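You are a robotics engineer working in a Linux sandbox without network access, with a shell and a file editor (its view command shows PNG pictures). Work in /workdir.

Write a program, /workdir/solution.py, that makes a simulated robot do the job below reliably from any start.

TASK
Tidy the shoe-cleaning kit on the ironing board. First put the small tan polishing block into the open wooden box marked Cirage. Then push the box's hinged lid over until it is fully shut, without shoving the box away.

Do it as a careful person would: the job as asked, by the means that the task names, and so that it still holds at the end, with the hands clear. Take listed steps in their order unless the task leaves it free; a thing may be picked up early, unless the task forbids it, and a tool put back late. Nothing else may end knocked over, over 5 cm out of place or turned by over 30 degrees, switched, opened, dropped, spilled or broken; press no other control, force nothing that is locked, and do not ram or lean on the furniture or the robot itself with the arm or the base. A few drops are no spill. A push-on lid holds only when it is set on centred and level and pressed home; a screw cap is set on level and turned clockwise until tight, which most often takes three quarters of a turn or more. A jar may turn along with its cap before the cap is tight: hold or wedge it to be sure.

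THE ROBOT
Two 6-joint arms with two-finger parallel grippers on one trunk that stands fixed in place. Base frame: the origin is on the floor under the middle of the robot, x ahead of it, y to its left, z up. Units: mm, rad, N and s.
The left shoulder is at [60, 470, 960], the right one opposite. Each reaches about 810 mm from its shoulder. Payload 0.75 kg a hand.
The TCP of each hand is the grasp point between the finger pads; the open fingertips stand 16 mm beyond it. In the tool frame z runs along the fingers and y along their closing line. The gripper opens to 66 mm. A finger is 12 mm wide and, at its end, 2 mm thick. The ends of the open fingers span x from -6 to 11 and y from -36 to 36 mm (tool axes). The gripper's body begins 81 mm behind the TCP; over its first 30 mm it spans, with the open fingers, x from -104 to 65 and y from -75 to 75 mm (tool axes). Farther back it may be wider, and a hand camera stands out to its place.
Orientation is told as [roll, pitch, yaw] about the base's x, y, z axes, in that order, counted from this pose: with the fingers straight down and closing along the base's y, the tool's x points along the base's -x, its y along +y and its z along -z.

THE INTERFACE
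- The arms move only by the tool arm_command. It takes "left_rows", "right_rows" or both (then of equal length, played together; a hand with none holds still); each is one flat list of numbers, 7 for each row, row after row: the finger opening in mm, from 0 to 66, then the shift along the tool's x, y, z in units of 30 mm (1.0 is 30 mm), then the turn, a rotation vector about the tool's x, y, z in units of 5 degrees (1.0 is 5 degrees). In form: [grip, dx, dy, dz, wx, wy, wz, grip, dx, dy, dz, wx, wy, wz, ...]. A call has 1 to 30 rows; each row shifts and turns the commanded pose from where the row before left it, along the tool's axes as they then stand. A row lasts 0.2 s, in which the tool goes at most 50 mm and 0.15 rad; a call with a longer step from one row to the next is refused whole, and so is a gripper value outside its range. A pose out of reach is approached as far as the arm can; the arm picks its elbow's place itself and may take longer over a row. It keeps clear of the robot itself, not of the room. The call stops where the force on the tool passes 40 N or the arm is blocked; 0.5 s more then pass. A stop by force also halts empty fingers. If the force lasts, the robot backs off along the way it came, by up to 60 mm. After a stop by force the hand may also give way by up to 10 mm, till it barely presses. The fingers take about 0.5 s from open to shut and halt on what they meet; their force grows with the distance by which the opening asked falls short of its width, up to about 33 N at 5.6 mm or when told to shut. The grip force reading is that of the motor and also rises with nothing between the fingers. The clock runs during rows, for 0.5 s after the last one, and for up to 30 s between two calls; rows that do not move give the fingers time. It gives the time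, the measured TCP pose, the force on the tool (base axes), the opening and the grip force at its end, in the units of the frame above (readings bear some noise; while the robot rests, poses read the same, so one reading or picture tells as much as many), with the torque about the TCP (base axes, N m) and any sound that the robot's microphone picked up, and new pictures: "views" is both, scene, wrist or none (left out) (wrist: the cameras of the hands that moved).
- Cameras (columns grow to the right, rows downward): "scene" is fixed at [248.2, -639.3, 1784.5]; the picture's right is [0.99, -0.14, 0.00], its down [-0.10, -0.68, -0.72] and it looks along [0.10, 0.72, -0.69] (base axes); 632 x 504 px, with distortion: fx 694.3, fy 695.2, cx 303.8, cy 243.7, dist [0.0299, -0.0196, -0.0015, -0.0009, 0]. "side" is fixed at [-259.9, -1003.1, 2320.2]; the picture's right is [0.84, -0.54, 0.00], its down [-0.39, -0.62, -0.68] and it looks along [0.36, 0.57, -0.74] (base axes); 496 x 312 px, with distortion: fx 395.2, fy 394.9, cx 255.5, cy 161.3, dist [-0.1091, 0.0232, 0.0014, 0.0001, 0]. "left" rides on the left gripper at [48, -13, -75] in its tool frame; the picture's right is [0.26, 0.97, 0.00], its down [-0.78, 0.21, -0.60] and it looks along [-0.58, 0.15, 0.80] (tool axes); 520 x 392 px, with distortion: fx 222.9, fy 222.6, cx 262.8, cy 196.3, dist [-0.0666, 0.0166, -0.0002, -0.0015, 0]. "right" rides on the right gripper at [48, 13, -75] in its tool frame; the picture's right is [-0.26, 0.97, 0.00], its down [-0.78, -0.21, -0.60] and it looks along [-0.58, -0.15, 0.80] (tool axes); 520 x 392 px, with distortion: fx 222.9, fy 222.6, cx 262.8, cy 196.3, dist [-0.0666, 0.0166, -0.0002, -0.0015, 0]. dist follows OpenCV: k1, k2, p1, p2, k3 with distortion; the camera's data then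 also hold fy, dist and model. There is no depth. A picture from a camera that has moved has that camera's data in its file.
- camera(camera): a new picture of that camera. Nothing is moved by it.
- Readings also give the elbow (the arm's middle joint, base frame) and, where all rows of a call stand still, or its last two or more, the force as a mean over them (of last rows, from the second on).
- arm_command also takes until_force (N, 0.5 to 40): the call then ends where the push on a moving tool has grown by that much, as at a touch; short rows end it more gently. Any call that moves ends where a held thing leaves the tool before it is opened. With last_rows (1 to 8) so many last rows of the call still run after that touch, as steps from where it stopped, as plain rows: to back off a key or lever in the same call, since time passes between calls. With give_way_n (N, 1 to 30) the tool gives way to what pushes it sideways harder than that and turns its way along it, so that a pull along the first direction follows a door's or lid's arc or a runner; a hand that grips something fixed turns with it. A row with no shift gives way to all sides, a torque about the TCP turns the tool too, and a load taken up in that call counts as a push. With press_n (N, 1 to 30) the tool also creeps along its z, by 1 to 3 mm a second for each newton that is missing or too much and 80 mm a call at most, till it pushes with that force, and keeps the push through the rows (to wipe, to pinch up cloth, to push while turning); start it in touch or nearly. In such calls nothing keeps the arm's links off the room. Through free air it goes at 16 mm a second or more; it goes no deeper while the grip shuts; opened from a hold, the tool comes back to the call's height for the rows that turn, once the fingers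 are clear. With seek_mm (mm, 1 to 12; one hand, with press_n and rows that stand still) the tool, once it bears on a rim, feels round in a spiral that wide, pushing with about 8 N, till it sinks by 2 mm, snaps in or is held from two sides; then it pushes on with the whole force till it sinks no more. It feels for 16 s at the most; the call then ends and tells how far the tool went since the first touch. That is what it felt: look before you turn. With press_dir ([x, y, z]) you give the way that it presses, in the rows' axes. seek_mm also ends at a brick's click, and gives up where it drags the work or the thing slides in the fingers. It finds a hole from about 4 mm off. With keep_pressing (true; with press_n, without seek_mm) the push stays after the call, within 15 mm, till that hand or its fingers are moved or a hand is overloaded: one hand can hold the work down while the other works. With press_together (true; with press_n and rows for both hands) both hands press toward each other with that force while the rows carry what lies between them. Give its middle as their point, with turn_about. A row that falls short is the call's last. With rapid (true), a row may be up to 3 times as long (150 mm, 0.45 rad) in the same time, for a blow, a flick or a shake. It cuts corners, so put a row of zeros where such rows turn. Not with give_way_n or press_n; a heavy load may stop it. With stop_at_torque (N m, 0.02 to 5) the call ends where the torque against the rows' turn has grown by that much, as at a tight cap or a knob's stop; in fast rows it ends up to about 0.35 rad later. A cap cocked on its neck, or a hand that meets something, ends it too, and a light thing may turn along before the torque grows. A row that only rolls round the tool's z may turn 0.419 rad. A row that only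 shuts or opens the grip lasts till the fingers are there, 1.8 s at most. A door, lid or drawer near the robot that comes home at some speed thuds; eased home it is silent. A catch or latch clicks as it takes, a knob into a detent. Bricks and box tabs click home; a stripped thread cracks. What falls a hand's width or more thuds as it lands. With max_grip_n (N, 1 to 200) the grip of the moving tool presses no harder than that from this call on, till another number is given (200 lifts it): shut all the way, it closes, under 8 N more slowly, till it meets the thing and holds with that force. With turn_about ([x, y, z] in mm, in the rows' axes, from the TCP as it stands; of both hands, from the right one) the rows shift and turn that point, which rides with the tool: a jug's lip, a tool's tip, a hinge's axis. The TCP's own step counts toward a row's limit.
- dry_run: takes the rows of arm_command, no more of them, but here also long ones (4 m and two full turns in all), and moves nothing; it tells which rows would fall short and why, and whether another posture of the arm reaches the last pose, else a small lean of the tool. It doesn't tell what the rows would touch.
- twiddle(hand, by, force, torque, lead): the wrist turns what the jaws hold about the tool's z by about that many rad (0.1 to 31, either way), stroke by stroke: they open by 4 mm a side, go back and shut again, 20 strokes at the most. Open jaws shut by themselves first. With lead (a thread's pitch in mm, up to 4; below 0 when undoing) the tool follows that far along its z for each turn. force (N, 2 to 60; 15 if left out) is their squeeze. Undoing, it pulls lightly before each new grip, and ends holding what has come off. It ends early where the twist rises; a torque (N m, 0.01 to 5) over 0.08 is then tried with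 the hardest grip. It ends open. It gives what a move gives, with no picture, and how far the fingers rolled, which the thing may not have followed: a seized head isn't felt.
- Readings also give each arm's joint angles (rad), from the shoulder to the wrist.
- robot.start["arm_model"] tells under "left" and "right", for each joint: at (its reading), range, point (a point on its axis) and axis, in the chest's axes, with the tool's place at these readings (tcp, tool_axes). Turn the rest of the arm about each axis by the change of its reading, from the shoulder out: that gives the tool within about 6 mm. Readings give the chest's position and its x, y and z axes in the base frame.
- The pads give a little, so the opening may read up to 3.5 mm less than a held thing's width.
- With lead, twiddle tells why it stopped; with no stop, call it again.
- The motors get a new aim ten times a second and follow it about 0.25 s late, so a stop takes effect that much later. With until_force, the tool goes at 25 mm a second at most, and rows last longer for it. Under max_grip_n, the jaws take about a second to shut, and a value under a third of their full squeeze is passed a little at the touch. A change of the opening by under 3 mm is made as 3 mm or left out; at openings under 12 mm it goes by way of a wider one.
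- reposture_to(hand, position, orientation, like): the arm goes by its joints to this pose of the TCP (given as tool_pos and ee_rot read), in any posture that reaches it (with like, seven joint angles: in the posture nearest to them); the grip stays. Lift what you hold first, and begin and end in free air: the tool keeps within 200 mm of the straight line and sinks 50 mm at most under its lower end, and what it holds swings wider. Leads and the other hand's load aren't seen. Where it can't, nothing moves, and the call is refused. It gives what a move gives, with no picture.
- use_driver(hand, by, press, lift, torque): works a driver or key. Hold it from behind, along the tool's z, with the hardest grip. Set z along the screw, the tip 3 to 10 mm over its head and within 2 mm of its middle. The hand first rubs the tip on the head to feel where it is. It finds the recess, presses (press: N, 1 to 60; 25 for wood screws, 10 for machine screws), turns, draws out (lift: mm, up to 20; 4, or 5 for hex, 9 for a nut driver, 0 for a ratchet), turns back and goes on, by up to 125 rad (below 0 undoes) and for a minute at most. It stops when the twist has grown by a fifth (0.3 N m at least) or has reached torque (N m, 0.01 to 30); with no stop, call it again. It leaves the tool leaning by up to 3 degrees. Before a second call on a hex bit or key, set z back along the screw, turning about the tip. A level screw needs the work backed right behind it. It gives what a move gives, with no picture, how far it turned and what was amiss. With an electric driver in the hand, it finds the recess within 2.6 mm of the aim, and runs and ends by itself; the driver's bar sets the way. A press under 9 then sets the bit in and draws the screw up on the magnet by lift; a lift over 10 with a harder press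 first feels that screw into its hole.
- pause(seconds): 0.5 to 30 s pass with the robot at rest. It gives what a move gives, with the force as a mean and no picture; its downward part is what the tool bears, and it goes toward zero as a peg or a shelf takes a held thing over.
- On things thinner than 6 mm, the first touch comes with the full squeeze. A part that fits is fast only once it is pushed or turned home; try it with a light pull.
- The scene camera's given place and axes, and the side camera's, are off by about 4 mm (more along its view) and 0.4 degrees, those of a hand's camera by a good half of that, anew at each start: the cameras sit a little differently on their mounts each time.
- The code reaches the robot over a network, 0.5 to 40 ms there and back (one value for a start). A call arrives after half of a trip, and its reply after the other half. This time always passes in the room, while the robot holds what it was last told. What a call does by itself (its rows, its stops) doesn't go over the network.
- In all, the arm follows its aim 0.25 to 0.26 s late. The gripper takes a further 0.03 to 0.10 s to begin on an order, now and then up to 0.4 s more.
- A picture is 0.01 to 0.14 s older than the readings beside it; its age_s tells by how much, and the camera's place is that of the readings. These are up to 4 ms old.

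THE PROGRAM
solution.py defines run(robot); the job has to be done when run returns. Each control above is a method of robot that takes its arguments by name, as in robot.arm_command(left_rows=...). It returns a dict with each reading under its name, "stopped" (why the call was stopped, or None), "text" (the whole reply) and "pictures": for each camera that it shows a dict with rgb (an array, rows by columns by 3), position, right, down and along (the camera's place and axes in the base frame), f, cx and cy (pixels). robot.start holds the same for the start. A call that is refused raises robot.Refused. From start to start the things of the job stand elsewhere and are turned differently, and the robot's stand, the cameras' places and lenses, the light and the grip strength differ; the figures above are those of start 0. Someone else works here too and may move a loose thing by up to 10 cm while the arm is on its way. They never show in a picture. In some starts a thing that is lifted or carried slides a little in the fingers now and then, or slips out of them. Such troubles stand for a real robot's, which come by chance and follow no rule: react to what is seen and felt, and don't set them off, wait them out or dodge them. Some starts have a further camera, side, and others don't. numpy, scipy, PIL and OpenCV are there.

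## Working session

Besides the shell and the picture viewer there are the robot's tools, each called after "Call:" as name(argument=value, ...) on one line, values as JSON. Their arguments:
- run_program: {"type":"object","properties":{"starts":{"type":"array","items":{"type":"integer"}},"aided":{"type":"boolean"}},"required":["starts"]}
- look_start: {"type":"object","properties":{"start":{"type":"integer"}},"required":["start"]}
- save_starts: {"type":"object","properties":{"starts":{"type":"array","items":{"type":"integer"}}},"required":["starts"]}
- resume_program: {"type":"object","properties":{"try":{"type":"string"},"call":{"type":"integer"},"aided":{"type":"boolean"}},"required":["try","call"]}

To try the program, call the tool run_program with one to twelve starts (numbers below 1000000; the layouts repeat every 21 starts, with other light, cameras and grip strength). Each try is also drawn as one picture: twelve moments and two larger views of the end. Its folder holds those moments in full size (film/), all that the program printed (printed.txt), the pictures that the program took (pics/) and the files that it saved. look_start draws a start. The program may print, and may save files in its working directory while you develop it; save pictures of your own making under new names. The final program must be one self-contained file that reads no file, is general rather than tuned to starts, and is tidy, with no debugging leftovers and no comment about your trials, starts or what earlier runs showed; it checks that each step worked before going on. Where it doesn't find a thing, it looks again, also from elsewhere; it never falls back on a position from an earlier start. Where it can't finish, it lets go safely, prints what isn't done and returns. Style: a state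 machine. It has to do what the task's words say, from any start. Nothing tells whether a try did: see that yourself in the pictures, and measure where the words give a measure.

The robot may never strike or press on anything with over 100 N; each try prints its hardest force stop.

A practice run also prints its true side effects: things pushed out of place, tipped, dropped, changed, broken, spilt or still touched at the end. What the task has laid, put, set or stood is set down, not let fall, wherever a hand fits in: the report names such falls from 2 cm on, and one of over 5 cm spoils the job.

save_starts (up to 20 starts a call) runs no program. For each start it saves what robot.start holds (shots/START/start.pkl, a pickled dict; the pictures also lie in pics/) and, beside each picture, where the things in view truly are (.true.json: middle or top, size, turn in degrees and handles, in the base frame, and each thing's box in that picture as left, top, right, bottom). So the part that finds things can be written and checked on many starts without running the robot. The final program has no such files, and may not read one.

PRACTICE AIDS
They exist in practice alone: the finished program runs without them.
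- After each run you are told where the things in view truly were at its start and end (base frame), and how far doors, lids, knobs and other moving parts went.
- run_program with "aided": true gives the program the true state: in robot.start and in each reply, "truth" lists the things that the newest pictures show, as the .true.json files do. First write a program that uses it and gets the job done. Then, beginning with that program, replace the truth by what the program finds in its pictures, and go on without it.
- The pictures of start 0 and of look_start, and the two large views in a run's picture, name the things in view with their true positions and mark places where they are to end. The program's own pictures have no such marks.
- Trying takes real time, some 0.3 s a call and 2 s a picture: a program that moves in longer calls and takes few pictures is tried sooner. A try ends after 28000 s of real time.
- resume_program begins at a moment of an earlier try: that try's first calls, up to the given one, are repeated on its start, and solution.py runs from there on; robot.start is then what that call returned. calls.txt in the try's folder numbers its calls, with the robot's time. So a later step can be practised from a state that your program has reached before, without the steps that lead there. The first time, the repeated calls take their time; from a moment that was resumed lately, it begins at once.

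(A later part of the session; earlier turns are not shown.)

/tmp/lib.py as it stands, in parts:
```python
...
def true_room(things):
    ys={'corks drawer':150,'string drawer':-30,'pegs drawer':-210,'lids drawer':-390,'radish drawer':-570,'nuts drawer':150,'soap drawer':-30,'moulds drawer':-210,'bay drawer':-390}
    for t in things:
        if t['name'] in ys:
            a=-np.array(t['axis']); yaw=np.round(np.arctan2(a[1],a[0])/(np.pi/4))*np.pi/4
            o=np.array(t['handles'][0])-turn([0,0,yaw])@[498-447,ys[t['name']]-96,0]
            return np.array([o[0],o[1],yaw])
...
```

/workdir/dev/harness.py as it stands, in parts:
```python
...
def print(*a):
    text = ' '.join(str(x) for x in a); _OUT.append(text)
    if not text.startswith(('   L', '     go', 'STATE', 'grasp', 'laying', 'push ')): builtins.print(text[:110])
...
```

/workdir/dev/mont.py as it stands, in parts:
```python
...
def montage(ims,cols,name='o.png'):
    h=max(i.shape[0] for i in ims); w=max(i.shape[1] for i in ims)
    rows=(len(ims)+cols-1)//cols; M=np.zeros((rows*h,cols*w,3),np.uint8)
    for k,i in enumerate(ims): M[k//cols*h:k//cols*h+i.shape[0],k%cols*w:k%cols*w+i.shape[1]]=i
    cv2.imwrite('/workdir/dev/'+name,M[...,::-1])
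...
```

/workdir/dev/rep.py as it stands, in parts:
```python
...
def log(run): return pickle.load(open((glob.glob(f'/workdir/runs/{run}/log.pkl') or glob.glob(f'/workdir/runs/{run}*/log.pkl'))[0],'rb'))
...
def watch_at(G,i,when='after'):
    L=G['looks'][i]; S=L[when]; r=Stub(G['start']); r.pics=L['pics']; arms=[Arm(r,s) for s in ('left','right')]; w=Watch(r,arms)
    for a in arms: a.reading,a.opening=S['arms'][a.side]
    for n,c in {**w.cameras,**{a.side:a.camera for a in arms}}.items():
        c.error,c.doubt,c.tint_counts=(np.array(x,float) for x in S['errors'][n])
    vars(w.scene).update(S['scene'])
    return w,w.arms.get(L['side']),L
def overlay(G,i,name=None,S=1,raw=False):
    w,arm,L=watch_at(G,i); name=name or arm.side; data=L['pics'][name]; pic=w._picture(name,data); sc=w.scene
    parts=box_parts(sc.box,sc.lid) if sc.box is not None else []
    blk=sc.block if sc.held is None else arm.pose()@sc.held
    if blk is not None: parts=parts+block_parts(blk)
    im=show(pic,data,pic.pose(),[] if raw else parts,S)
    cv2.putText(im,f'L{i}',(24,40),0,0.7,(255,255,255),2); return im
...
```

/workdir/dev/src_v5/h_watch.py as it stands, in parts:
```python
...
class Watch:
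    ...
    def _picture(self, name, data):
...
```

Call:
run_program(starts=[500,501,502,503,504,505,506,507,508,509,510,511], aided=true)

```text
start 500: the program ran to its end; ended at 140 s after 137 calls; force stops 0; side effects: none; picture: runs/017_start500/film.png
truly, at the start (base frame, mm): felt polishing block middle [259.0, -172.0, 895.0], turned 139.0 degrees; shoe polish box middle [443.0, -118.0, 929.0], turned -60.0 degrees; shoe polish box lid middle [509.0, -80.0, 1039.0], turned to 100.3 degrees (shut 0.0, open 105.0); pegs drawer middle [538.0, -310.0, 1316.0], slid to 0.0 (shut 0.0, open 133.0); string drawer middle [538.0, -130.0, 1316.0], slid to 0.0 (shut 0.0, open 133.0); back kitchen light switch middle [651.0, 360.0, 1193.0], turned to 22.0 degrees (shut -22.0, open 22.0); moulds drawer middle [538.0, -310.0, 1466.0], slid to 0.0 (shut 0.0, open 133.0); soap drawer middle [538.0, -130.0, 1466.0], slid to 0.0 (shut 0.0, open 133.0); lids drawer middle [538.0, -490.0, 1316.0], slid to 0.0 (shut 0.0, open 133.0); creased napkin middle [402.0, -395.0, 880.0], its own corners [[283.0, -268.0, 880.0], [272.0, -494.0, 883.0], [502.0, -509.0, 880.0], [515.0, -285.0, 881.0]], 100% lying open; corks drawer middle [538.0, 50.0, 1316.0], slid to 0.0 (shut 0.0, open 133.0)
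truly, at the end (base frame, mm): shoe polish box middle [443.0, -118.0, 929.0], turned -60.0 degrees; shoe polish box lid middle [442.0, -118.0, 983.0], turned to -0.0 degrees (shut 0.0, open 105.0); creased napkin middle [402.0, -395.0, 880.0], its own corners [[283.0, -268.0, 880.0], [272.0, -494.0, 883.0], [502.0, -509.0, 880.0], [515.0, -285.0, 881.0]], 100% lying open; ironing board middle [397.0, -499.0, 439.0], turned -90.0 degrees; pegs drawer middle [538.0, -310.0, 1316.0], slid to 0.0 (shut 0.0, open 133.0); lids drawer middle [538.0, -490.0, 1316.0], slid to 0.0 (shut 0.0, open 133.0); back kitchen light switch middle [651.0, 360.0, 1193.0], turned to 22.0 degrees (shut -22.0, open 22.0); string drawer middle [538.0, -130.0, 1316.0], slid to 0.0 (shut 0.0, open 133.0); moulds drawer middle [538.0, -310.0, 1466.0], slid to 0.0 (shut 0.0, open 133.0)
truly, parts that move: shoe polish box lid turns from 0 (shut) to 105 (open) degrees: 100.3 at the start, -0 to 100.5 on the way, -0 at the end; pegs drawer slides from 0 (shut) to 133 (open) mm: 0 at the start, 0 to 0 on the way, 0 at the end; string drawer slides from 0 (shut) to 133 (open) mm: 0 at the start, 0 to 0 on the way, 0 at the end; back kitchen light switch turns from -22 (shut) to 22 (open) degrees: 22 at the start, 22 to 22 on the way, 22 at the end; moulds drawer slides from 0 (shut) to 133 (open) mm: 0 at the start, 0 to 0 on the way, 0 at the end; soap drawer slides from 0 (shut) to 133 (open) mm: 0 at the start, 0 to 0 on the way, 0 at the end; lids drawer slides from 0 (shut) to 133 (open) mm: 0 at the start, 0 to 0 on the way, 0 at the end; corks drawer slides from 0 (shut) to 133 (open) mm: 0 at the start, 0 to 0 on the way, 0 at the end
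reach_block: the block is not where it was
   !! call 123 heard thud
The block is in the box and the lid is shut.
cpu 73 s, sim 140 s, looks 35

start 501: the program ran to its end; ended at 138 s after 125 calls; force stops 0; side effects: none; picture: runs/017_start501/film.png
truly, at the start (base frame, mm): felt polishing block middle [325.0, 71.0, 895.0], turned -126.0 degrees; shoe polish box middle [453.0, 235.0, 929.0], turned -158.0 degrees; shoe polish box lid middle [481.0, 164.0, 1039.0], turned to 100.3 degrees (shut 0.0, open 105.0); corks drawer middle [380.0, 380.0, 1316.0], slid to 0.0 (shut 0.0, open 133.0); string drawer middle [508.0, 253.0, 1316.0], slid to 0.0 (shut 0.0, open 133.0); nuts drawer middle [380.0, 380.0, 1466.0], slid to 0.0 (shut 0.0, open 133.0); soap drawer middle [508.0, 253.0, 1466.0], slid to 0.0 (shut 0.0, open 133.0); pegs drawer middle [635.0, 126.0, 1316.0], slid to 0.0 (shut 0.0, open 133.0)
truly, at the end (base frame, mm): shoe polish box middle [453.0, 235.0, 929.0], turned -158.0 degrees; shoe polish box lid middle [452.0, 235.0, 983.0], turned to -0.0 degrees (shut 0.0, open 105.0); corks drawer middle [380.0, 380.0, 1316.0], slid to 0.0 (shut 0.0, open 133.0); string drawer middle [508.0, 253.0, 1316.0], slid to 0.0 (shut 0.0, open 133.0); pegs drawer middle [635.0, 126.0, 1316.0], slid to 0.0 (shut 0.0, open 133.0); creased napkin middle [599.0, -30.0, 880.0], its own corners [[425.0, -24.0, 880.0], [577.0, -192.0, 883.0], [750.0, -40.0, 880.0], [601.0, 127.0, 881.0]], 100% lying open; nuts drawer middle [380.0, 380.0, 1466.0], slid to 0.0 (shut 0.0, open 133.0); soap drawer middle [508.0, 253.0, 1466.0], slid to 0.0 (shut 0.0, open 133.0)
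truly, parts that move: shoe polish box lid turns from 0 (shut) to 105 (open) degrees: 100.3 at the start, -0 to 100.4 on the way, -0 at the end; corks drawer slides from 0 (shut) to 133 (open) mm: 0 at the start, 0 to 0 on the way, 0 at the end; string drawer slides from 0 (shut) to 133 (open) mm: 0 at the start, 0 to 0 on the way, 0 at the end; nuts drawer slides from 0 (shut) to 133 (open) mm: 0 at the start, 0 to 0 on the way, 0 at the end; soap drawer slides from 0 (shut) to 133 (open) mm: 0 at the start, 0 to 0 on the way, 0 at the end; pegs drawer slides from 0 (shut) to 133 (open) mm: 0 at the start, 0 to 0 on the way, 0 at the end; moulds drawer slides from 0 (shut) to 133 (open) mm: 0 at the start, 0 to 0 on the way, 0 at the end; lids drawer slides from 0 (shut) to 133 (open) mm: 0 at the start, 0 to 0 on the way, 0 at the end
   !! call 115 heard thud
The block is in the box and the lid is shut.
cpu 73 s, sim 138 s, looks 32

start 502: the program ran to its end; ended at 200 s after 137 calls; force stops 0; side effects: none; picture: runs/017_start502/film.png
truly, at the start (base frame, mm): felt polishing block middle [288.0, -88.0, 895.0], turned 92.0 degrees; shoe polish box middle [474.0, -92.0, 929.0], turned -28.0 degrees; shoe polish box lid middle [510.0, -25.0, 1039.0], turned to 100.3 degrees (shut 0.0, open 105.0); string drawer middle [538.0, -130.0, 1316.0], slid to 0.0 (shut 0.0, open 133.0); pegs drawer middle [538.0, -310.0, 1316.0], slid to 0.0 (shut 0.0, open 133.0); soap drawer middle [538.0, -130.0, 1466.0], slid to 0.0 (shut 0.0, open 133.0); moulds drawer middle [538.0, -310.0, 1466.0], slid to 0.0 (shut 0.0, open 133.0); corks drawer middle [538.0, 50.0, 1316.0], slid to 0.0 (shut 0.0, open 133.0); lids drawer middle [538.0,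 -490.0, 1316.0], slid to 0.0 (shut 0.0, open 133.0); creased napkin middle [402.0, -395.0, 880.0], its own corners [[283.0, -268.0, 880.0], [272.0, -494.0, 883.0], [503.0, -508.0, 880.0], [515.0, -285.0, 881.0]], 100% lying open; nuts drawer middle [538.0, 50.0, 1466.0], slid to 0.0 (shut 0.0, open 133.0)
truly, at the end (base frame, mm): shoe polish box middle [474.0, -92.0, 929.0], turned -28.0 degrees; shoe polish box lid middle [474.0, -93.0, 983.0], turned to -0.0 degrees (shut 0.0, open 105.0); corks drawer middle [538.0, 50.0, 1316.0], slid to 0.0 (shut 0.0, open 133.0); string drawer middle [538.0, -130.0, 1316.0], slid to 0.0 (shut 0.0, open 133.0); creased napkin middle [402.0, -395.0, 880.0], its own corners [[283.0, -268.0, 880.0], [272.0, -494.0, 883.0], [503.0, -508.0, 880.0], [515.0, -285.0, 881.0]], 100% lying open
truly, parts that move: shoe polish box lid turns from 0 (shut) to 105 (open) degrees: 100.3 at the start, -0 to 100.5 on the way, -0 at the end; string drawer slides from 0 (shut) to 133 (open) mm: 0 at the start, 0 to 0 on the way, 0 at the end; pegs drawer slides from 0 (shut) to 133 (open) mm: 0 at the start, 0 to 0 on the way, 0 at the end; soap drawer slides from 0 (shut) to 133 (open) mm: 0 at the start, 0 to 0 on the way, 0 at the end; moulds drawer slides from 0 (shut) to 133 (open) mm: 0 at the start, 0 to 0 on the way, 0 at the end; corks drawer slides from 0 (shut) to 133 (open) mm: 0 at the start, 0 to 0 on the way, 0 at the end; lids drawer slides from 0 (shut) to 133 (open) mm: 0 at the start, 0 to 0 on the way, 0 at the end; nuts drawer slides from 0 (shut) to 133 (open) mm: 0 at the start, 0 to 0 on the way, 0 at the end
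take_block: the arm stopped: stopped in row 6 (right hand): the held thing left the tool; the commanded pose i
   !! call 127 heard thud
The block is in the box and the lid is shut.
cpu 126 s, sim 199 s, looks 34

start 503: the program ran to its end; ended at 207 s after 138 calls; force stops 0; side effects: none; picture: runs/017_start503/film.png
truly, at the start (base frame, mm): felt polishing block middle [307.0, 27.0, 895.0], turned 108.0 degrees; shoe polish box middle [475.0, -17.0, 929.0], turned 117.0 degrees; shoe polish box lid middle [407.0, -52.0, 1039.0], turned to 100.3 degrees (shut 0.0, open 105.0); napkin middle [448.0, -560.0, 881.0], its own corners [[340.0, -466.0, 880.0], [340.0, -471.0, 881.0], [346.0, -470.0, 882.0], [350.0, -467.0, 883.0]], 26% lying open; lids drawer middle [588.0, -390.0, 1316.0], slid to 0.0 (shut 0.0, open 133.0); radish drawer middle [588.0, -570.0, 1316.0], slid to 0.0 (shut 0.0, open 133.0); creased napkin middle [452.0, -295.0, 880.0], its own corners [[333.0, -168.0, 880.0], [322.0, -394.0, 883.0], [553.0, -408.0, 880.0], [565.0, -185.0, 881.0]], 100% lying open; ironing board middle [447.0, -399.0, 439.0], turned -90.0 degrees; back kitchen light switch middle [700.0, 460.0, 1193.0], turned to 22.0 degrees (shut -22.0, open 22.0); pegs drawer middle [588.0, -210.0, 1316.0], slid to 0.0 (shut 0.0, open 133.0); bay drawer middle [588.0, -390.0, 1466.0], slid to 0.0 (shut 0.0, open 133.0); leek drawer middle [588.0, -750.0, 1316.0], slid to 0.0 (shut 0.0, open 133.0); thyme drawer middle [588.0, -570.0, 1466.0], slid to 0.0 (shut 0.0, open 133.0)
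truly, at the end (base frame, mm): shoe polish box middle [478.0, -24.0, 929.0], turned 119.0 degrees; shoe polish box lid middle [479.0, -24.0, 983.0], turned to -0.0 degrees (shut 0.0, open 105.0); napkin middle [448.0, -560.0, 881.0], its own corners [[340.0, -466.0, 880.0], [340.0, -471.0, 881.0], [346.0, -470.0, 882.0], [350.0, -467.0, 883.0]], 26% lying open; string drawer middle [588.0, -30.0, 1316.0], slid to 0.0 (shut 0.0, open 133.0); lids drawer middle [588.0, -390.0, 1316.0], slid to 0.0 (shut 0.0, open 133.0); radish drawer middle [588.0, -570.0, 1316.0], slid to 0.0 (shut 0.0, open 133.0); corks drawer middle [588.0, 150.0, 1316.0], slid to 0.0 (shut 0.0, open 133.0); creased napkin middle [452.0, -295.0, 880.0], its own corners [[333.0, -168.0, 880.0], [322.0, -394.0, 883.0], [553.0, -408.0, 880.0], [565.0, -185.0, 881.0]], 100% lying open; ironing board middle [447.0, -399.0, 439.0], turned -90.0 degrees; pegs drawer middle [588.0, -210.0, 1316.0], slid to 0.0 (shut 0.0, open 133.0); bay drawer middle [588.0, -390.0, 1466.0], slid to 0.0 (shut 0.0, open 133.0); leek drawer middle [588.0, -750.0, 1316.0], slid to 0.0 (shut 0.0, open 133.0); thyme drawer middle [588.0, -570.0, 1466.0], slid to 0.0 (shut 0.0, open 133.0); soap drawer middle [588.0, -30.0, 1466.0], slid to 0.0 (shut 0.0, open 133.0)
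truly, parts that move: shoe polish box lid turns from 0 (shut) to 105 (open) degrees: 100.3 at the start, -0 to 105 on the way, -0 at the end; lids drawer slides from 0 (shut) to 133 (open) mm: 0 at the start, 0 to 0 on the way, 0 at the end; radish drawer slides from 0 (shut) to 133 (open) mm: 0 at the start, 0 to 0 on the way, 0 at the end; back kitchen light switch turns from -22 (shut) to 22 (open) degrees: 22 at the start, 22 to 22 on the way, 22 at the end; pegs drawer slides from 0 (shut) to 133 (open) mm: 0 at the start, 0 to 0 on the way, 0 at the end; bay drawer slides from 0 (shut) to 133 (open) mm: 0 at the start, 0 to 0 on the way, 0 at the end; leek drawer slides from 0 (shut) to 133 (open) mm: 0 at the start, 0 to 0 on the way, 0 at the end; thyme drawer slides from 0 (shut) to 133 (open) mm: 0 at the start, 0 to 0 on the way, 0 at the end
   !! call 128 heard thud
The block is in the box and the lid is shut.
cpu 128 s, sim 207 s, looks 34

start 504: the program ran to its end; ended at 184 s after 143 calls; force stops 1, the hardest at 40 N; side effects: none; picture: runs/017_start504/film.png
truly, at the start (base frame, mm): felt polishing block middle [331.0, -55.0, 895.0], turned -67.0 degrees; shoe polish box middle [501.0, -27.0, 929.0], turned 41.0 degrees; shoe polish box lid middle [451.0, 31.0, 1039.0], turned to 100.3 degrees (shut 0.0, open 105.0); pegs drawer middle [588.0, -210.0, 1316.0], slid to 0.0 (shut 0.0, open 133.0); string drawer middle [588.0, -30.0, 1316.0], slid to 0.0 (shut 0.0, open 133.0); back kitchen light switch middle [701.0, 460.0, 1193.0], turned to 22.0 degrees (shut -22.0, open 22.0); creased napkin middle [452.0, -295.0, 880.0], its own corners [[333.0, -168.0, 880.0], [322.0, -394.0, 883.0], [552.0, -409.0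, 880.0], [565.0, -185.0, 881.0]], 100% lying open; moulds drawer middle [588.0, -210.0, 1466.0], slid to 0.0 (shut 0.0, open 133.0); lids drawer middle [588.0, -390.0, 1316.0], slid to 0.0 (shut 0.0, open 133.0); soap drawer middle [588.0, -30.0, 1466.0], slid to 0.0 (shut 0.0, open 133.0)
truly, at the end (base frame, mm): shoe polish box middle [500.0, -26.0, 929.0], turned 41.0 degrees; shoe polish box lid middle [501.0, -27.0, 983.0], turned to -0.0 degrees (shut 0.0, open 105.0); string drawer middle [588.0, -30.0, 1316.0], slid to 0.0 (shut 0.0, open 133.0); creased napkin middle [452.0, -295.0, 880.0], its own corners [[333.0, -168.0, 880.0], [322.0, -394.0, 883.0], [552.0, -409.0, 880.0], [565.0, -185.0, 881.0]], 100% lying open; pegs drawer middle [588.0, -210.0, 1316.0], slid to 0.0 (shut 0.0, open 133.0); corks drawer middle [588.0, 150.0, 1316.0], slid to 0.0 (shut 0.0, open 133.0); back kitchen light switch middle [701.0, 460.0, 1193.0], turned to 22.0 degrees (shut -22.0, open 22.0); soap drawer middle [588.0, -30.0, 1466.0], slid to 0.0 (shut 0.0, open 133.0)
truly, parts that move: shoe polish box lid turns from 0 (shut) to 105 (open) degrees: 100.3 at the start, -0 to 101.9 on the way, -0 at the end; pegs drawer slides from 0 (shut) to 133 (open) mm: 0 at the start, 0 to 0 on the way, 0 at the end; string drawer slides from 0 (shut) to 133 (open) mm: 0 at the start, 0 to 0 on the way, 0 at the end; back kitchen light switch turns from -22 (shut) to 22 (open) degrees: 22 at the start, 22 to 22 on the way, 22 at the end; moulds drawer slides from 0 (shut) to 133 (open) mm: 0 at the start, 0 to 0 on the way, 0 at the end; lids drawer slides from 0 (shut) to 133 (open) mm: 0 at the start, 0 to 0 on the way, 0 at the end; soap drawer slides from 0 (shut) to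 133 (open) mm: 0 at the start, 0 to 0 on the way, 0 at the end; corks drawer slides from 0 (shut) to 133 (open) mm: 0 at the start, 0 to 0 on the way, 0 at the end
release_block: the arm stopped: stopped in row 9 (right hand): the force on the tool passed its limit at 40 N 
   !! call 133 heard thud
The block is in the box and the lid is shut.
cpu 106 s, sim 184 s, looks 36

start 505: the program ran to its end; ended at 232 s after 171 calls; force stops 0; side effects: none; picture: runs/017_start505/film.png
truly, at the start (base frame, mm): felt polishing block middle [337.0, 76.0, 895.0], turned -46.0 degrees; shoe polish box middle [448.0, 221.0, 929.0], turned -11.0 degrees; shoe polish box lid middle [462.0, 296.0, 1039.0], turned to 100.3 degrees (shut 0.0, open 105.0); corks drawer middle [380.0, 380.0, 1316.0], slid to 0.0 (shut 0.0, open 133.0); string drawer middle [508.0, 253.0, 1316.0], slid to 0.0 (shut 0.0, open 133.0); nuts drawer middle [380.0, 380.0, 1466.0], slid to 0.0 (shut 0.0, open 133.0); soap drawer middle [508.0, 253.0, 1466.0], slid to 0.0 (shut 0.0, open 133.0); pegs drawer middle [635.0, 126.0, 1316.0], slid to 0.0 (shut 0.0, open 133.0); sewing box middle [483.0, 326.0, 1600.0], turned -43.0 degrees
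truly, at the end (base frame, mm): shoe polish box middle [448.0, 221.0, 929.0], turned -11.0 degrees; shoe polish box lid middle [448.0, 220.0, 983.0], turned to -0.0 degrees (shut 0.0, open 105.0); corks drawer middle [380.0, 380.0, 1316.0], slid to 0.0 (shut 0.0, open 133.0); string drawer middle [508.0, 253.0, 1316.0], slid to 0.0 (shut 0.0, open 133.0); creased napkin middle [599.0, -30.0, 880.0], its own corners [[425.0, -24.0, 880.0], [577.0, -192.0, 883.0], [750.0, -40.0, 880.0], [601.0, 127.0, 881.0]], 100% lying open
truly, parts that move: shoe polish box lid turns from 0 (shut) to 105 (open) degrees: 100.3 at the start, -0 to 100.6 on the way, -0 at the end; corks drawer slides from 0 (shut) to 133 (open) mm: 0 at the start, 0 to 0 on the way, 0 at the end; string drawer slides from 0 (shut) to 133 (open) mm: 0 at the start, 0 to 0 on the way, 0 at the end; nuts drawer slides from 0 (shut) to 133 (open) mm: 0 at the start, 0 to 0 on the way, 0 at the end; soap drawer slides from 0 (shut) to 133 (open) mm: 0 at the start, 0 to 0 on the way, 0 at the end; pegs drawer slides from 0 (shut) to 133 (open) mm: 0 at the start, 0 to 0 on the way, 0 at the end; moulds drawer slides from 0 (shut) to 133 (open) mm: 0 at the start, 0 to 0 on the way, 0 at the end
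take_block: the arm stopped: stopped in row 7 (left hand): the held thing left the tool; the commanded pose is
reach_block: the block is not where it was
carry_block: the arm stopped: stopped in row 6 (left hand): the held thing left the tool; the commanded pose i
   !! call 161 heard thud
The block is in the box and the lid is shut.
cpu 144 s, sim 232 s, looks 43

start 506: the program ran to its end; ended at 141 s after 132 calls; force stops 0; side effects: none; picture: runs/017_start506/film.png
truly, at the start (base frame, mm): felt polishing block middle [257.0, -235.0, 895.0], turned 42.0 degrees; shoe polish box middle [502.0, -188.0, 929.0], turned 148.0 degrees; shoe polish box lid middle [462.0, -253.0, 1039.0], turned to 100.3 degrees (shut 0.0, open 105.0); pegs drawer middle [538.0, -360.0, 1316.0], slid to 0.0 (shut 0.0, open 133.0); string drawer middle [538.0, -180.0, 1316.0], slid to 0.0 (shut 0.0, open 133.0); lids drawer middle [538.0, -540.0, 1316.0], slid to 0.0 (shut 0.0, open 133.0); moulds drawer middle [538.0, -360.0, 1466.0], slid to 0.0 (shut 0.0, open 133.0); creased napkin middle [402.0, -445.0, 880.0], its own corners [[283.0, -318.0, 880.0], [272.0, -544.0, 883.0], [502.0, -559.0, 880.0], [515.0, -335.0, 881.0]], 100% lying open; soap drawer middle [538.0, -180.0, 1466.0], slid to 0.0 (shut 0.0, open 133.0); back kitchen light switch middle [650.0, 310.0, 1193.0], turned to 22.0 degrees (shut -22.0, open 22.0); corks drawer middle [538.0, 0.0, 1316.0], slid to 0.0 (shut 0.0, open 133.0); bay drawer middle [538.0, -540.0, 1466.0], slid to 0.0 (shut 0.0, open 133.0)
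truly, at the end (base frame, mm): shoe polish box middle [502.0, -188.0, 929.0], turned 148.0 degrees; shoe polish box lid middle [502.0, -187.0, 983.0], turned to -0.0 degrees (shut 0.0, open 105.0); string drawer middle [538.0, -180.0, 1316.0], slid to 0.0 (shut 0.0, open 133.0); corks drawer middle [538.0, 0.0, 1316.0], slid to 0.0 (shut 0.0, open 133.0); pegs drawer middle [538.0, -360.0, 1316.0], slid to 0.0 (shut 0.0, open 133.0); back kitchen light switch middle [650.0, 310.0, 1193.0], turned to 22.0 degrees (shut -22.0, open 22.0); creased napkin middle [402.0, -445.0, 880.0], its own corners [[283.0, -318.0, 880.0], [272.0, -544.0, 883.0], [502.0, -559.0, 880.0], [515.0, -335.0, 881.0]], 100% lying open; soap drawer middle [538.0, -180.0, 1466.0], slid to 0.0 (shut 0.0, open 133.0); nuts drawer middle [538.0, 0.0, 1466.0], slid to 0.0 (shut 0.0, open 133.0)
truly, parts that move: shoe polish box lid turns from 0 (shut) to 105 (open) degrees: 100.3 at the start, -0 to 100.4 on the way, -0 at the end; pegs drawer slides from 0 (shut) to 133 (open) mm: 0 at the start, 0 to 0 on the way, 0 at the end; string drawer slides from 0 (shut) to 133 (open) mm: 0 at the start, 0 to 0 on the way, 0 at the end; lids drawer slides from 0 (shut) to 133 (open) mm: 0 at the start, 0 to 0 on the way, 0 at the end; moulds drawer slides from 0 (shut) to 133 (open) mm: 0 at the start, 0 to 0 on the way, 0 at the end; soap drawer slides from 0 (shut) to 133 (open) mm: 0 at the start, 0 to 0 on the way, 0 at the end; back kitchen light switch turns from -22 (shut) to 22 (open) degrees: 22 at the start, 22 to 22 on the way, 22 at the end; corks drawer slides from 0 (shut) to 133 (open) mm: 0 at the start, 0 to 0 on the way, 0 at the end
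reach_block: the block is not where it was
   !! call 118 heard thud
The block is in the box and the lid is shut.
cpu 78 s, sim 141 s, looks 34

start 507: the program ran to its end; ended at 143 s after 105 calls; force stops 0; side effects: none; picture: runs/017_start507/film.png
truly, at the start (base frame, mm): felt polishing block middle [252.0, -135.0, 895.0], turned 131.0 degrees; shoe polish box middle [466.0, -170.0, 929.0], turned -33.0 degrees; shoe polish box lid middle [507.0, -106.0, 1039.0], turned to 100.3 degrees (shut 0.0, open 105.0); string drawer middle [538.0, -180.0, 1316.0], slid to 0.0 (shut 0.0, open 133.0); pegs drawer middle [538.0, -360.0, 1316.0], slid to 0.0 (shut 0.0, open 133.0); corks drawer middle [538.0, 0.0, 1316.0], slid to 0.0 (shut 0.0, open 133.0); soap drawer middle [538.0, -180.0, 1466.0], slid to 0.0 (shut 0.0, open 133.0); little cake mould middle [544.0, -360.0, 1447.0], turned -90.0 degrees; moulds drawer middle [538.0, -360.0, 1466.0], slid to 0.0 (shut 0.0, open 133.0); creased napkin middle [402.0, -445.0, 880.0], its own corners [[283.0, -318.0, 880.0], [272.0, -544.0, 883.0], [503.0, -558.0, 880.0], [515.0, -335.0, 881.0]], 100% lying open; lids drawer middle [538.0, -540.0, 1316.0], slid to 0.0 (shut 0.0, open 133.0); nuts drawer middle [538.0, 0.0, 1466.0], slid to 0.0 (shut 0.0, open 133.0)
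truly, at the end (base frame, mm): shoe polish box middle [466.0, -170.0, 929.0], turned -33.0 degrees; shoe polish box lid middle [466.0, -171.0, 983.0], turned to -0.0 degrees (shut 0.0, open 105.0); corks drawer middle [538.0, 0.0, 1316.0], slid to 0.0 (shut 0.0, open 133.0); string drawer middle [538.0, -180.0, 1316.0], slid to 0.0 (shut 0.0, open 133.0); creased napkin middle [402.0, -445.0, 880.0], its own corners [[283.0, -318.0, 880.0], [272.0, -544.0, 883.0], [503.0, -558.0, 880.0], [515.0, -335.0, 881.0]], 100% lying open; pegs drawer middle [538.0, -360.0, 1316.0], slid to 0.0 (shut 0.0, open 133.0)
truly, parts that move: shoe polish box lid turns from 0 (shut) to 105 (open) degrees: 100.3 at the start, -0 to 100.5 on the way, -0 at the end; string drawer slides from 0 (shut) to 133 (open) mm: 0 at the start, 0 to 0 on the way, 0 at the end; pegs drawer slides from 0 (shut) to 133 (open) mm: 0 at the start, 0 to 0 on the way, 0 at the end; corks drawer slides from 0 (shut) to 133 (open) mm: 0 at the start, 0 to 0 on the way, 0 at the end; soap drawer slides from 0 (shut) to 133 (open) mm: 0 at the start, 0 to 0 on the way, 0 at the end; moulds drawer slides from 0 (shut) to 133 (open) mm: 0 at the start, 0 to 0 on the way, 0 at the end; lids drawer slides from 0 (shut) to 133 (open) mm: 0 at the start, 0 to 0 on the way, 0 at the end; nuts drawer slides from 0 (shut) to 133 (open) mm: 0 at the start, 0 to 0 on the way, 0 at the end
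   !! call 95 heard thud
The block is in the box and the lid is shut.
cpu 92 s, sim 143 s, looks 27

start 508: the program ran to its end; ended at 203 s after 132 calls; force stops 0; side effects: none; picture: runs/017_start508/film.png
truly, at the start (base frame, mm): felt polishing block middle [297.0, 9.0, 895.0], turned 13.0 degrees; shoe polish box middle [483.0, -26.0, 929.0], turned -49.0 degrees; shoe polish box lid middle [541.0, 24.0, 1039.0], turned to 100.3 degrees (shut 0.0, open 105.0); napkin middle [448.0, -560.0, 881.0], its own corners [[340.0, -466.0, 880.0], [340.0, -471.0, 881.0], [346.0, -470.0, 882.0], [350.0, -467.0, 883.0]], 26% lying open; lids drawer middle [588.0, -390.0, 1316.0], slid to 0.0 (shut 0.0, open 133.0); radish drawer middle [588.0, -570.0, 1316.0], slid to 0.0 (shut 0.0, open 133.0); creased napkin middle [452.0, -295.0, 880.0], its own corners [[333.0, -168.0, 880.0], [322.0, -394.0, 883.0], [553.0, -408.0, 880.0], [565.0, -185.0, 881.0]], 100% lying open; ironing board middle [447.0, -399.0, 439.0], turned -90.0 degrees; pegs drawer middle [588.0, -210.0, 1316.0], slid to 0.0 (shut 0.0, open 133.0)
truly, at the end (base frame, mm): shoe polish box middle [483.0, -26.0, 929.0], turned -49.0 degrees; shoe polish box lid middle [482.0, -26.0, 983.0], turned to -0.0 degrees (shut 0.0, open 105.0); creased napkin middle [452.0, -295.0, 880.0], its own corners [[333.0, -168.0, 880.0], [322.0, -394.0, 883.0], [553.0, -408.0, 880.0], [565.0, -185.0, 881.0]], 100% lying open; ironing board middle [447.0, -399.0, 439.0], turned -90.0 degrees; pegs drawer middle [588.0, -210.0, 1316.0], slid to 0.0 (shut 0.0, open 133.0); lids drawer middle [588.0, -390.0, 1316.0], slid to 0.0 (shut 0.0, open 133.0); napkin middle [448.0, -560.0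, 881.0], its own corners [[340.0, -466.0, 880.0], [340.0, -471.0, 881.0], [346.0, -470.0, 882.0], [350.0, -467.0, 883.0]], 26% lying open; string drawer middle [588.0, -30.0, 1316.0], slid to 0.0 (shut 0.0, open 133.0); radish drawer middle [588.0, -570.0, 1316.0], slid to 0.0 (shut 0.0, open 133.0)
truly, parts that move: shoe polish box lid turns from 0 (shut) to 105 (open) degrees: 100.3 at the start, -0 to 100.5 on the way, -0 at the end; lids drawer slides from 0 (shut) to 133 (open) mm: 0 at the start, 0 to 0 on the way, 0 at the end; radish drawer slides from 0 (shut) to 133 (open) mm: 0 at the start, 0 to 0 on the way, 0 at the end; pegs drawer slides from 0 (shut) to 133 (open) mm: 0 at the start, 0 to 0 on the way, 0 at the end; string drawer slides from 0 (shut) to 133 (open) mm: 0 at the start, 0 to 0 on the way, 0 at the end; back kitchen light switch turns from -22 (shut) to 22 (open) degrees: 22 at the start, 22 to 22 on the way, 22 at the end; corks drawer slides from 0 (shut) to 133 (open) mm: 0 at the start, 0 to 0 on the way, 0 at the end; soap drawer slides from 0 (shut) to 133 (open) mm: 0 at the start, 0 to 0 on the way, 0 at the end
   !! call 118 heard thud
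The block is in the box and the lid is shut.
cpu 131 s, sim 203 s, looks 33

start 509: the program ran to its end; ended at 164 s after 165 calls; force stops 0; side effects: none; picture: runs/017_start509/film.png
truly, at the start (base frame, mm): felt polishing block middle [266.0, -231.0, 895.0], turned -67.0 degrees; shoe polish box middle [477.0, -157.0, 929.0], turned 99.0 degrees; shoe polish box lid middle [402.0, -169.0, 1039.0], turned to 100.3 degrees (shut 0.0, open 105.0); string drawer middle [538.0, -180.0, 1316.0], slid to 0.0 (shut 0.0, open 133.0); pegs drawer middle [538.0, -360.0, 1316.0], slid to 0.0 (shut 0.0, open 133.0); corks drawer middle [538.0, 0.0, 1316.0], slid to 0.0 (shut 0.0, open 133.0); soap drawer middle [538.0, -180.0, 1466.0], slid to 0.0 (shut 0.0, open 133.0); moulds drawer middle [538.0, -360.0, 1466.0], slid to 0.0 (shut 0.0, open 133.0); creased napkin middle [402.0, -445.0, 880.0], its own corners [[283.0, -318.0, 880.0], [272.0, -544.0, 883.0], [503.0, -558.0, 880.0], [515.0, -335.0, 881.0]], 100% lying open; lids drawer middle [538.0, -540.0, 1316.0], slid to 0.0 (shut 0.0, open 133.0); nuts drawer middle [538.0, 0.0, 1466.0], slid to 0.0 (shut 0.0, open 133.0)
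truly, at the end (base frame, mm): shoe polish box middle [477.0, -157.0, 929.0], turned 99.0 degrees; shoe polish box lid middle [478.0, -157.0, 983.0], turned to -0.0 degrees (shut 0.0, open 105.0); corks drawer middle [538.0, 0.0, 1316.0], slid to 0.0 (shut 0.0, open 133.0); string drawer middle [538.0, -180.0, 1316.0], slid to 0.0 (shut 0.0, open 133.0); pegs drawer middle [538.0, -360.0, 1316.0], slid to 0.0 (shut 0.0, open 133.0); creased napkin middle [402.0, -445.0, 880.0], its own corners [[283.0, -318.0, 880.0], [272.0, -544.0, 883.0], [503.0, -558.0, 880.0], [515.0, -335.0, 881.0]], 100% lying open; nuts drawer middle [538.0, 0.0, 1466.0], slid to 0.0 (shut 0.0, open 133.0); soap drawer middle [538.0, -180.0, 1466.0], slid to 0.0 (shut 0.0, open 133.0)
truly, parts that move: shoe polish box lid turns from 0 (shut) to 105 (open) degrees: 100.3 at the start, -0 to 100.4 on the way, -0 at the end; string drawer slides from 0 (shut) to 133 (open) mm: 0 at the start, 0 to 0 on the way, 0 at the end; pegs drawer slides from 0 (shut) to 133 (open) mm: 0 at the start, 0 to 0 on the way, 0 at the end; corks drawer slides from 0 (shut) to 133 (open) mm: 0 at the start, 0 to 0 on the way, 0 at the end; soap drawer slides from 0 (shut) to 133 (open) mm: 0 at the start, 0 to 0 on the way, 0 at the end; moulds drawer slides from 0 (shut) to 133 (open) mm: 0 at the start, 0 to 0 on the way, 0 at the end; lids drawer slides from 0 (shut) to 133 (open) mm: 0 at the start, 0 to 0 on the way, 0 at the end; nuts drawer slides from 0 (shut) to 133 (open) mm: 0 at the start, 0 to 0 on the way, 0 at the end
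   !! call 155 heard thud
The block is in the box and the lid is shut.
cpu 81 s, sim 164 s, looks 42

start 510: the program ran to its end; ended at 148 s after 164 calls; force stops 0; side effects: none; picture: runs/017_start510/film.png
truly, at the start (base frame, mm): felt polishing block middle [334.0, 128.0, 895.0], turned -38.0 degrees; shoe polish box middle [454.0, 242.0, 929.0], turned 148.0 degrees; shoe polish box lid middle [413.0, 177.0, 1039.0], turned to 100.3 degrees (shut 0.0, open 105.0); corks drawer middle [416.0, 416.0, 1316.0], slid to 0.0 (shut 0.0, open 133.0); string drawer middle [543.0, 289.0, 1316.0], slid to 0.0 (shut 0.0, open 133.0); nuts drawer middle [416.0, 416.0, 1466.0], slid to 0.0 (shut 0.0, open 133.0); soap drawer middle [543.0, 289.0, 1466.0], slid to 0.0 (shut 0.0, open 133.0); back kitchen light switch middle [276.0, 714.0, 1193.0], turned to 22.0 degrees (shut -22.0, open 22.0)
truly, at the end (base frame, mm): shoe polish box middle [454.0, 242.0, 929.0], turned 148.0 degrees; shoe polish box lid middle [454.0, 242.0, 983.0], turned to -0.0 degrees (shut 0.0, open 105.0); string drawer middle [543.0, 289.0, 1316.0], slid to 0.0 (shut 0.0, open 133.0); corks drawer middle [416.0, 416.0, 1316.0], slid to 0.0 (shut 0.0, open 133.0); creased napkin middle [634.0, 5.0, 880.0], its own corners [[460.0, 11.0, 880.0], [612.0, -157.0, 883.0], [786.0, -4.0, 880.0], [636.0, 162.0, 881.0]], 100% lying open; pegs drawer middle [670.0, 161.0, 1316.0], slid to 0.0 (shut 0.0, open 133.0)
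truly, parts that move: shoe polish box lid turns from 0 (shut) to 105 (open) degrees: 100.3 at the start, -0 to 100.5 on the way, -0 at the end; corks drawer slides from 0 (shut) to 133 (open) mm: 0 at the start, 0 to 0 on the way, 0 at the end; string drawer slides from 0 (shut) to 133 (open) mm: 0 at the start, 0 to 0 on the way, 0 at the end; nuts drawer slides from 0 (shut) to 133 (open) mm: 0 at the start, 0 to 0 on the way, 0 at the end; soap drawer slides from 0 (shut) to 133 (open) mm: 0 at the start, 0 to 0 on the way, 0 at the end; back kitchen light switch turns from -22 (shut) to 22 (open) degrees: 22 at the start, 22 to 22 on the way, 22 at the end; pegs drawer slides from 0 (shut) to 133 (open) mm: 0 at the start, 0 to 0 on the way, 0 at the end; lids drawer slides from 0 (shut) to 133 (open) mm: 0 at the start, 0 to 0 on the way, 0 at the end
reach_block: the block is not where it was
   !! call 154 heard thud
The block is in the box and the lid is shut.
cpu 71 s, sim 147 s, looks 42

start 511: the program ran to its end; ended at 83 s after 51 calls; force stops 0; side effects: none; picture: runs/017_start511/film.png
truly, at the start (base frame, mm): felt polishing block middle [293.0, -268.0, 895.0], turned -21.0 degrees; shoe polish box middle [494.0, -143.0, 929.0], turned -175.0 degrees; shoe polish box lid middle [501.0, -219.0, 1039.0], turned to 100.3 degrees (shut 0.0, open 105.0); string drawer middle [538.0, -180.0, 1316.0], slid to 0.0 (shut 0.0, open 133.0); pegs drawer middle [538.0, -360.0, 1316.0], slid to 0.0 (shut 0.0, open 133.0); corks drawer middle [538.0, 0.0, 1316.0], slid to 0.0 (shut 0.0, open 133.0); soap drawer middle [538.0, -180.0, 1466.0], slid to 0.0 (shut 0.0, open 133.0); back kitchen light switch middle [650.0, 310.0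, 1193.0], turned to 22.0 degrees (shut -22.0, open 22.0); moulds drawer middle [538.0, -360.0, 1466.0], slid to 0.0 (shut 0.0, open 133.0); creased napkin middle [402.0, -445.0, 880.0], its own corners [[283.0, -318.0, 880.0], [272.0, -544.0, 883.0], [502.0, -559.0, 880.0], [515.0, -335.0, 881.0]], 100% lying open; nuts drawer middle [538.0, 0.0, 1466.0], slid to 0.0 (shut 0.0, open 133.0); lids drawer middle [538.0, -540.0, 1316.0], slid to 0.0 (shut 0.0, open 133.0)
truly, at the end (base frame, mm): felt polishing block middle [293.0, -268.0, 895.0], turned -21.0 degrees; shoe polish box middle [494.0, -143.0, 929.0], turned -175.0 degrees; shoe polish box lid middle [501.0, -219.0, 1039.0], turned to 100.3 degrees (shut 0.0, open 105.0); string drawer middle [538.0, -180.0, 1316.0], slid to 0.0 (shut 0.0, open 133.0); pegs drawer middle [538.0, -360.0, 1316.0], slid to 0.0 (shut 0.0, open 133.0); corks drawer middle [538.0, 0.0, 1316.0], slid to 0.0 (shut 0.0, open 133.0); soap drawer middle [538.0, -180.0, 1466.0], slid to 0.0 (shut 0.0, open 133.0); back kitchen light switch middle [650.0, 310.0, 1193.0], turned to 22.0 degrees (shut -22.0, open 22.0); moulds drawer middle [538.0, -360.0, 1466.0], slid to 0.0 (shut 0.0, open 133.0); creased napkin middle [402.0, -445.0, 880.0], its own corners [[283.0, -318.0, 880.0], [272.0, -544.0, 883.0], [502.0, -559.0, 880.0], [515.0, -335.0, 881.0]], 100% lying open; nuts drawer middle [538.0, 0.0, 1466.0], slid to 0.0 (shut 0.0, open 133.0); lids drawer middle [538.0, -540.0, 1316.0], slid to 0.0 (shut 0.0, open 133.0)
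truly, parts that move: shoe polish box lid turns from 0 (shut) to 105 (open) degrees: 100.3 at the start, 100.3 to 100.3 on the way, 100.3 at the end; string drawer slides from 0 (shut) to 133 (open) mm: 0 at the start, 0 to 0 on the way, 0 at the end; pegs drawer slides from 0 (shut) to 133 (open) mm: 0 at the start, 0 to 0 on the way, 0 at the end; corks drawer slides from 0 (shut) to 133 (open) mm: 0 at the start, 0 to 0 on the way, 0 at the end; soap drawer slides from 0 (shut) to 133 (open) mm: 0 at the start, 0 to 0 on the way, 0 at the end; back kitchen light switch turns from -22 (shut) to 22 (open) degrees: 22 at the start, 22 to 22 on the way, 22 at the end; moulds drawer slides from 0 (shut) to 133 (open) mm: 0 at the start, 0 to 0 on the way, 0 at the end; nuts drawer slides from 0 (shut) to 133 (open) mm: 0 at the start, 0 to 0 on the way, 0 at the end
look_around: the box is not where it was
look_around: the box is not where it was
look_around: the box is not where it was
Not done: putting the block into the box, and shutting the lid.
cpu 54 s, sim 83 s, looks 15
```

```bash
cd /workdir/dev; export OMP_NUM_THREADS=1; grep -v '^     go [0-9]' ../runs/017_start511/dev.txt | cut -c1-170 | head -50; cat rep.py; python rep.py 017_start511 '[0,1,2,3]' - 4
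```

```text
STATE find_things
   L0 c0 t0 box[72:99/23:30] lid 94 eB [  23.7 -134.2 -166.4] tl 100
STATE decide
STATE look_around
   L1 c4 t6 box[59:116/79:102/24:31] lid 80 eB [  2.6 -93.4 179.9] tl 100 d 51.9 F 17
look_around: the box is not where it was
STATE take_stock
   L2 c7 t6 box[60:117/78:101/29:35] lid 77 eB [  2.3 -92.2 179.4] tl 100 d 1.9 F 17
     go seek: stowed False block False None
STATE decide
STATE look_around
   L3 c11 t15 box[49:83/79:101/29:36] lid 74 eB [  1.9 -89.3 178.7] tl 100 d 21.6 F 12
STATE take_stock
   L4 c14 t15 box[53:85/79:101/29:36] lid 73 eB [  1.5 -88.8 178. ] tl 100 d 3.0 F 12
     go seek: stowed False block False None
STATE decide
STATE look_around
   L5 c18 t26 box[69:151/79:102/29:35] lid 72 eB [  0.1 -85.5 177.5] tl 100 d 26.0 F 15
STATE take_stock
   L6 c21 t26 box[58:109/81:103/30:37] lid 57 eB [  1.9 -84.1 177.8] tl 100 d 1.6 F 15
     go seek: stowed False block False None
STATE decide
STATE look_around
   L7 c25 t37 box[28:57/83:106/31:38] lid 59 eB [ -0.2 -77.3 179.6] tl 100 d 27.5 F 5
   L8 c29 t45 box[75:111/57:99/22:38] lid 74 eB [  0.  -16.2  -6.2] tl 100 d 20.4 F 10
look_around: the box is not where it was
STATE take_stock
   L9 c32 t45 box[79:116/59:98/23:39] lid 76 eB [ -0.4 -14.   -6. ] tl 100 d 2.3 F 10
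     go seek: stowed False block False None
STATE decide
STATE look_around
   L10 c36 t56 box[24:33/64:95/28:43] lid 85 eB [-5.7 10.  -2.9] tl 100 d 3.4 F 15
look_around: the box is not where it was
STATE take_stock
   L11 c39 t56 box[31:34/81:111/29:45] lid 95 eB [-6.1 20.2 -2.4] tl 100 d 2.6 F 15
     go seek: stowed False block False None
STATE decide
STATE look_around
STATE end_search
STATE give_up
   L12 c43 t68 box[14:25/82:112/30:46] lid 96 eB [-6.6 22.7 -2.2] tl 100 d 6.1 F 9
   L13 c47 t76 box[99:105/96:126/34:50] lid 103 eB [-6.6 17.5 -0.2] tl 100 d 41.6 F 10
   L14 c51 t83 box[106:140/97:127/35:50] lid 103 eB [-6.7 17.  -0.3] tl 100 d 23.7 F 9
Not done: putting the block into the box, and shutting the lid.
cpu 54 s, sim 83 s, looks 15
# replay helpers: rebuild a Watch as it stood before/after a look of a logged try
FILES='abcdefghi'
exec(open('/workdir/dev/lib.py').read())
import glob
def log(run): return pickle.load(open((glob.glob(f'/workdir/runs/{run}/log.pkl') or glob.glob(f'/workdir/runs/{run}*/log.pkl'))[0],'rb'))
class Stub:
    def __init__(s,start): s.start=start; s.pics={}
    def camera(s,camera): return {'pictures':{camera:s.pics[camera]}}
def watch_at(G,i,when='after'):
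    L=G['looks'][i]; S=L[when]; r=Stub(G['start']); r.pics=L['pics']; arms=[Arm(r,s) for s in ('left','right')]; w=Watch(r,arms)
    for a in arms: a.reading,a.opening=S['arms'][a.side]
    for n,c in {**w.cameras,**{a.side:a.camera for a in arms}}.items():
        c.error,c.doubt,c.tint_counts=(np.array(x,float) for x in S['errors'][n])
    vars(w.scene).update(S['scene'])
    return w,w.arms.get(L['side']),L
def overlay(G,i,name=None,S=1,raw=False):
    w,arm,L=watch_at(G,i); name=name or arm.side; data=L['pics'][name]; pic=w._picture(name,data); sc=w.scene
    parts=box_parts(sc.box,sc.lid) if sc.box is not None else []
    blk=sc.block if sc.held is None else arm.pose()@sc.held
    if blk is not None: parts=parts+block_parts(blk)
    im=show(pic,data,pic.pose(),[] if raw else parts,S)
    cv2.putText(im,f'L{i}',(24,40),0,0.7,(255,255,255),2); return im
if __name__=='__main__':
    G=log(sys.argv[1]); idx=eval(sys.argv[2]); name=sys.argv[3] if len(sys.argv)>3 and sys.argv[3]!='-' else None
    montage([overlay(G,i,name) for i in idx],int(sys.argv[4]) if len(sys.argv)>4 else 3)Traceback (most recent call last):
  File "/workdir/dev/rep.py", line 25, in <module>
    montage([overlay(G,i,name) for i in idx],int(sys.argv[4]) if len(sys.argv)>4 else 3)
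             ~~~~~~~^^^^^^^^^^
  File "/workdir/dev/rep.py", line 17, in overlay
    w,arm,L=watch_at(G,i); name=name or arm.side; data=L['pics'][name]; pic=w._picture(name,data); sc=w.scene
                                        ^^^^^^^^
AttributeError: 'NoneType' object has no attribute 'side'
```

```bash
cd /workdir/dev; export OMP_NUM_THREADS=1; cat > /tmp/v.py <<'EOF'
from rep import *
G=log('017_start511'); L=G['looks'][0]
w,arm,L=watch_at(G,0); 
ims=[overlay(G,0,'scene'),overlay(G,0,'side'),overlay(G,1)]
pic=w._picture('scene',L['pics']['scene']); ims.append(np.uint8(np.dstack([pic.layers['tan']*pic.seen*255,pic.layers['green']*255,pic.layers['pale']*120])))
print(w.scene.room, true_room(list(L['truth'].values())))
montage(ims,2)
EOF
PYTHONPATH=. python /tmp/v.py
```

```text
Traceback (most recent call last):
  File "/tmp/v.py", line 1, in <module>
    from rep import *
  File "/workdir/dev/rep.py", line 3, in <module>
    exec(open('/workdir/dev/lib.py').read())
    ~~~~^^^^^^^^^^^^^^^^^^^^^^^^^^^^^^^^^^^^
  File "<string>", line 3, in <module>
  File "<string>", line 10, in <module>
ModuleNotFoundError: No module named 'cv2'
```

View /workdir/dev/o.png

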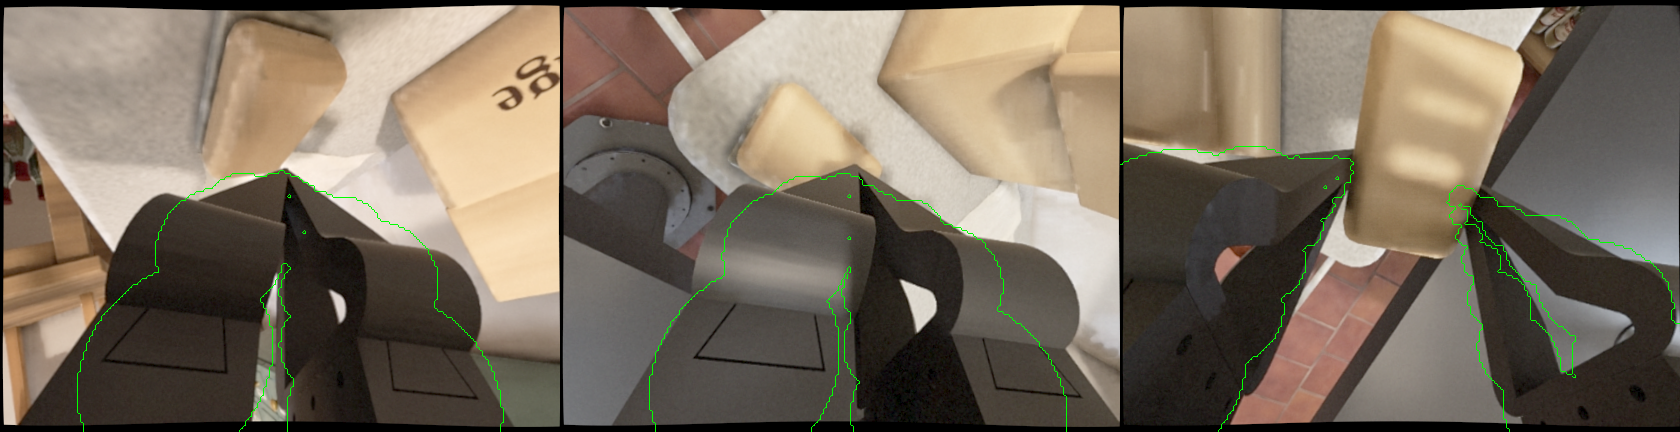

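```bash
cd /workdir/dev; export OMP_NUM_THREADS=1; cp /tmp/v.py t_v.py; python t_v.py
```

```text
[391.2 -53.7  -0. ] [397. -54.  -0.]
```

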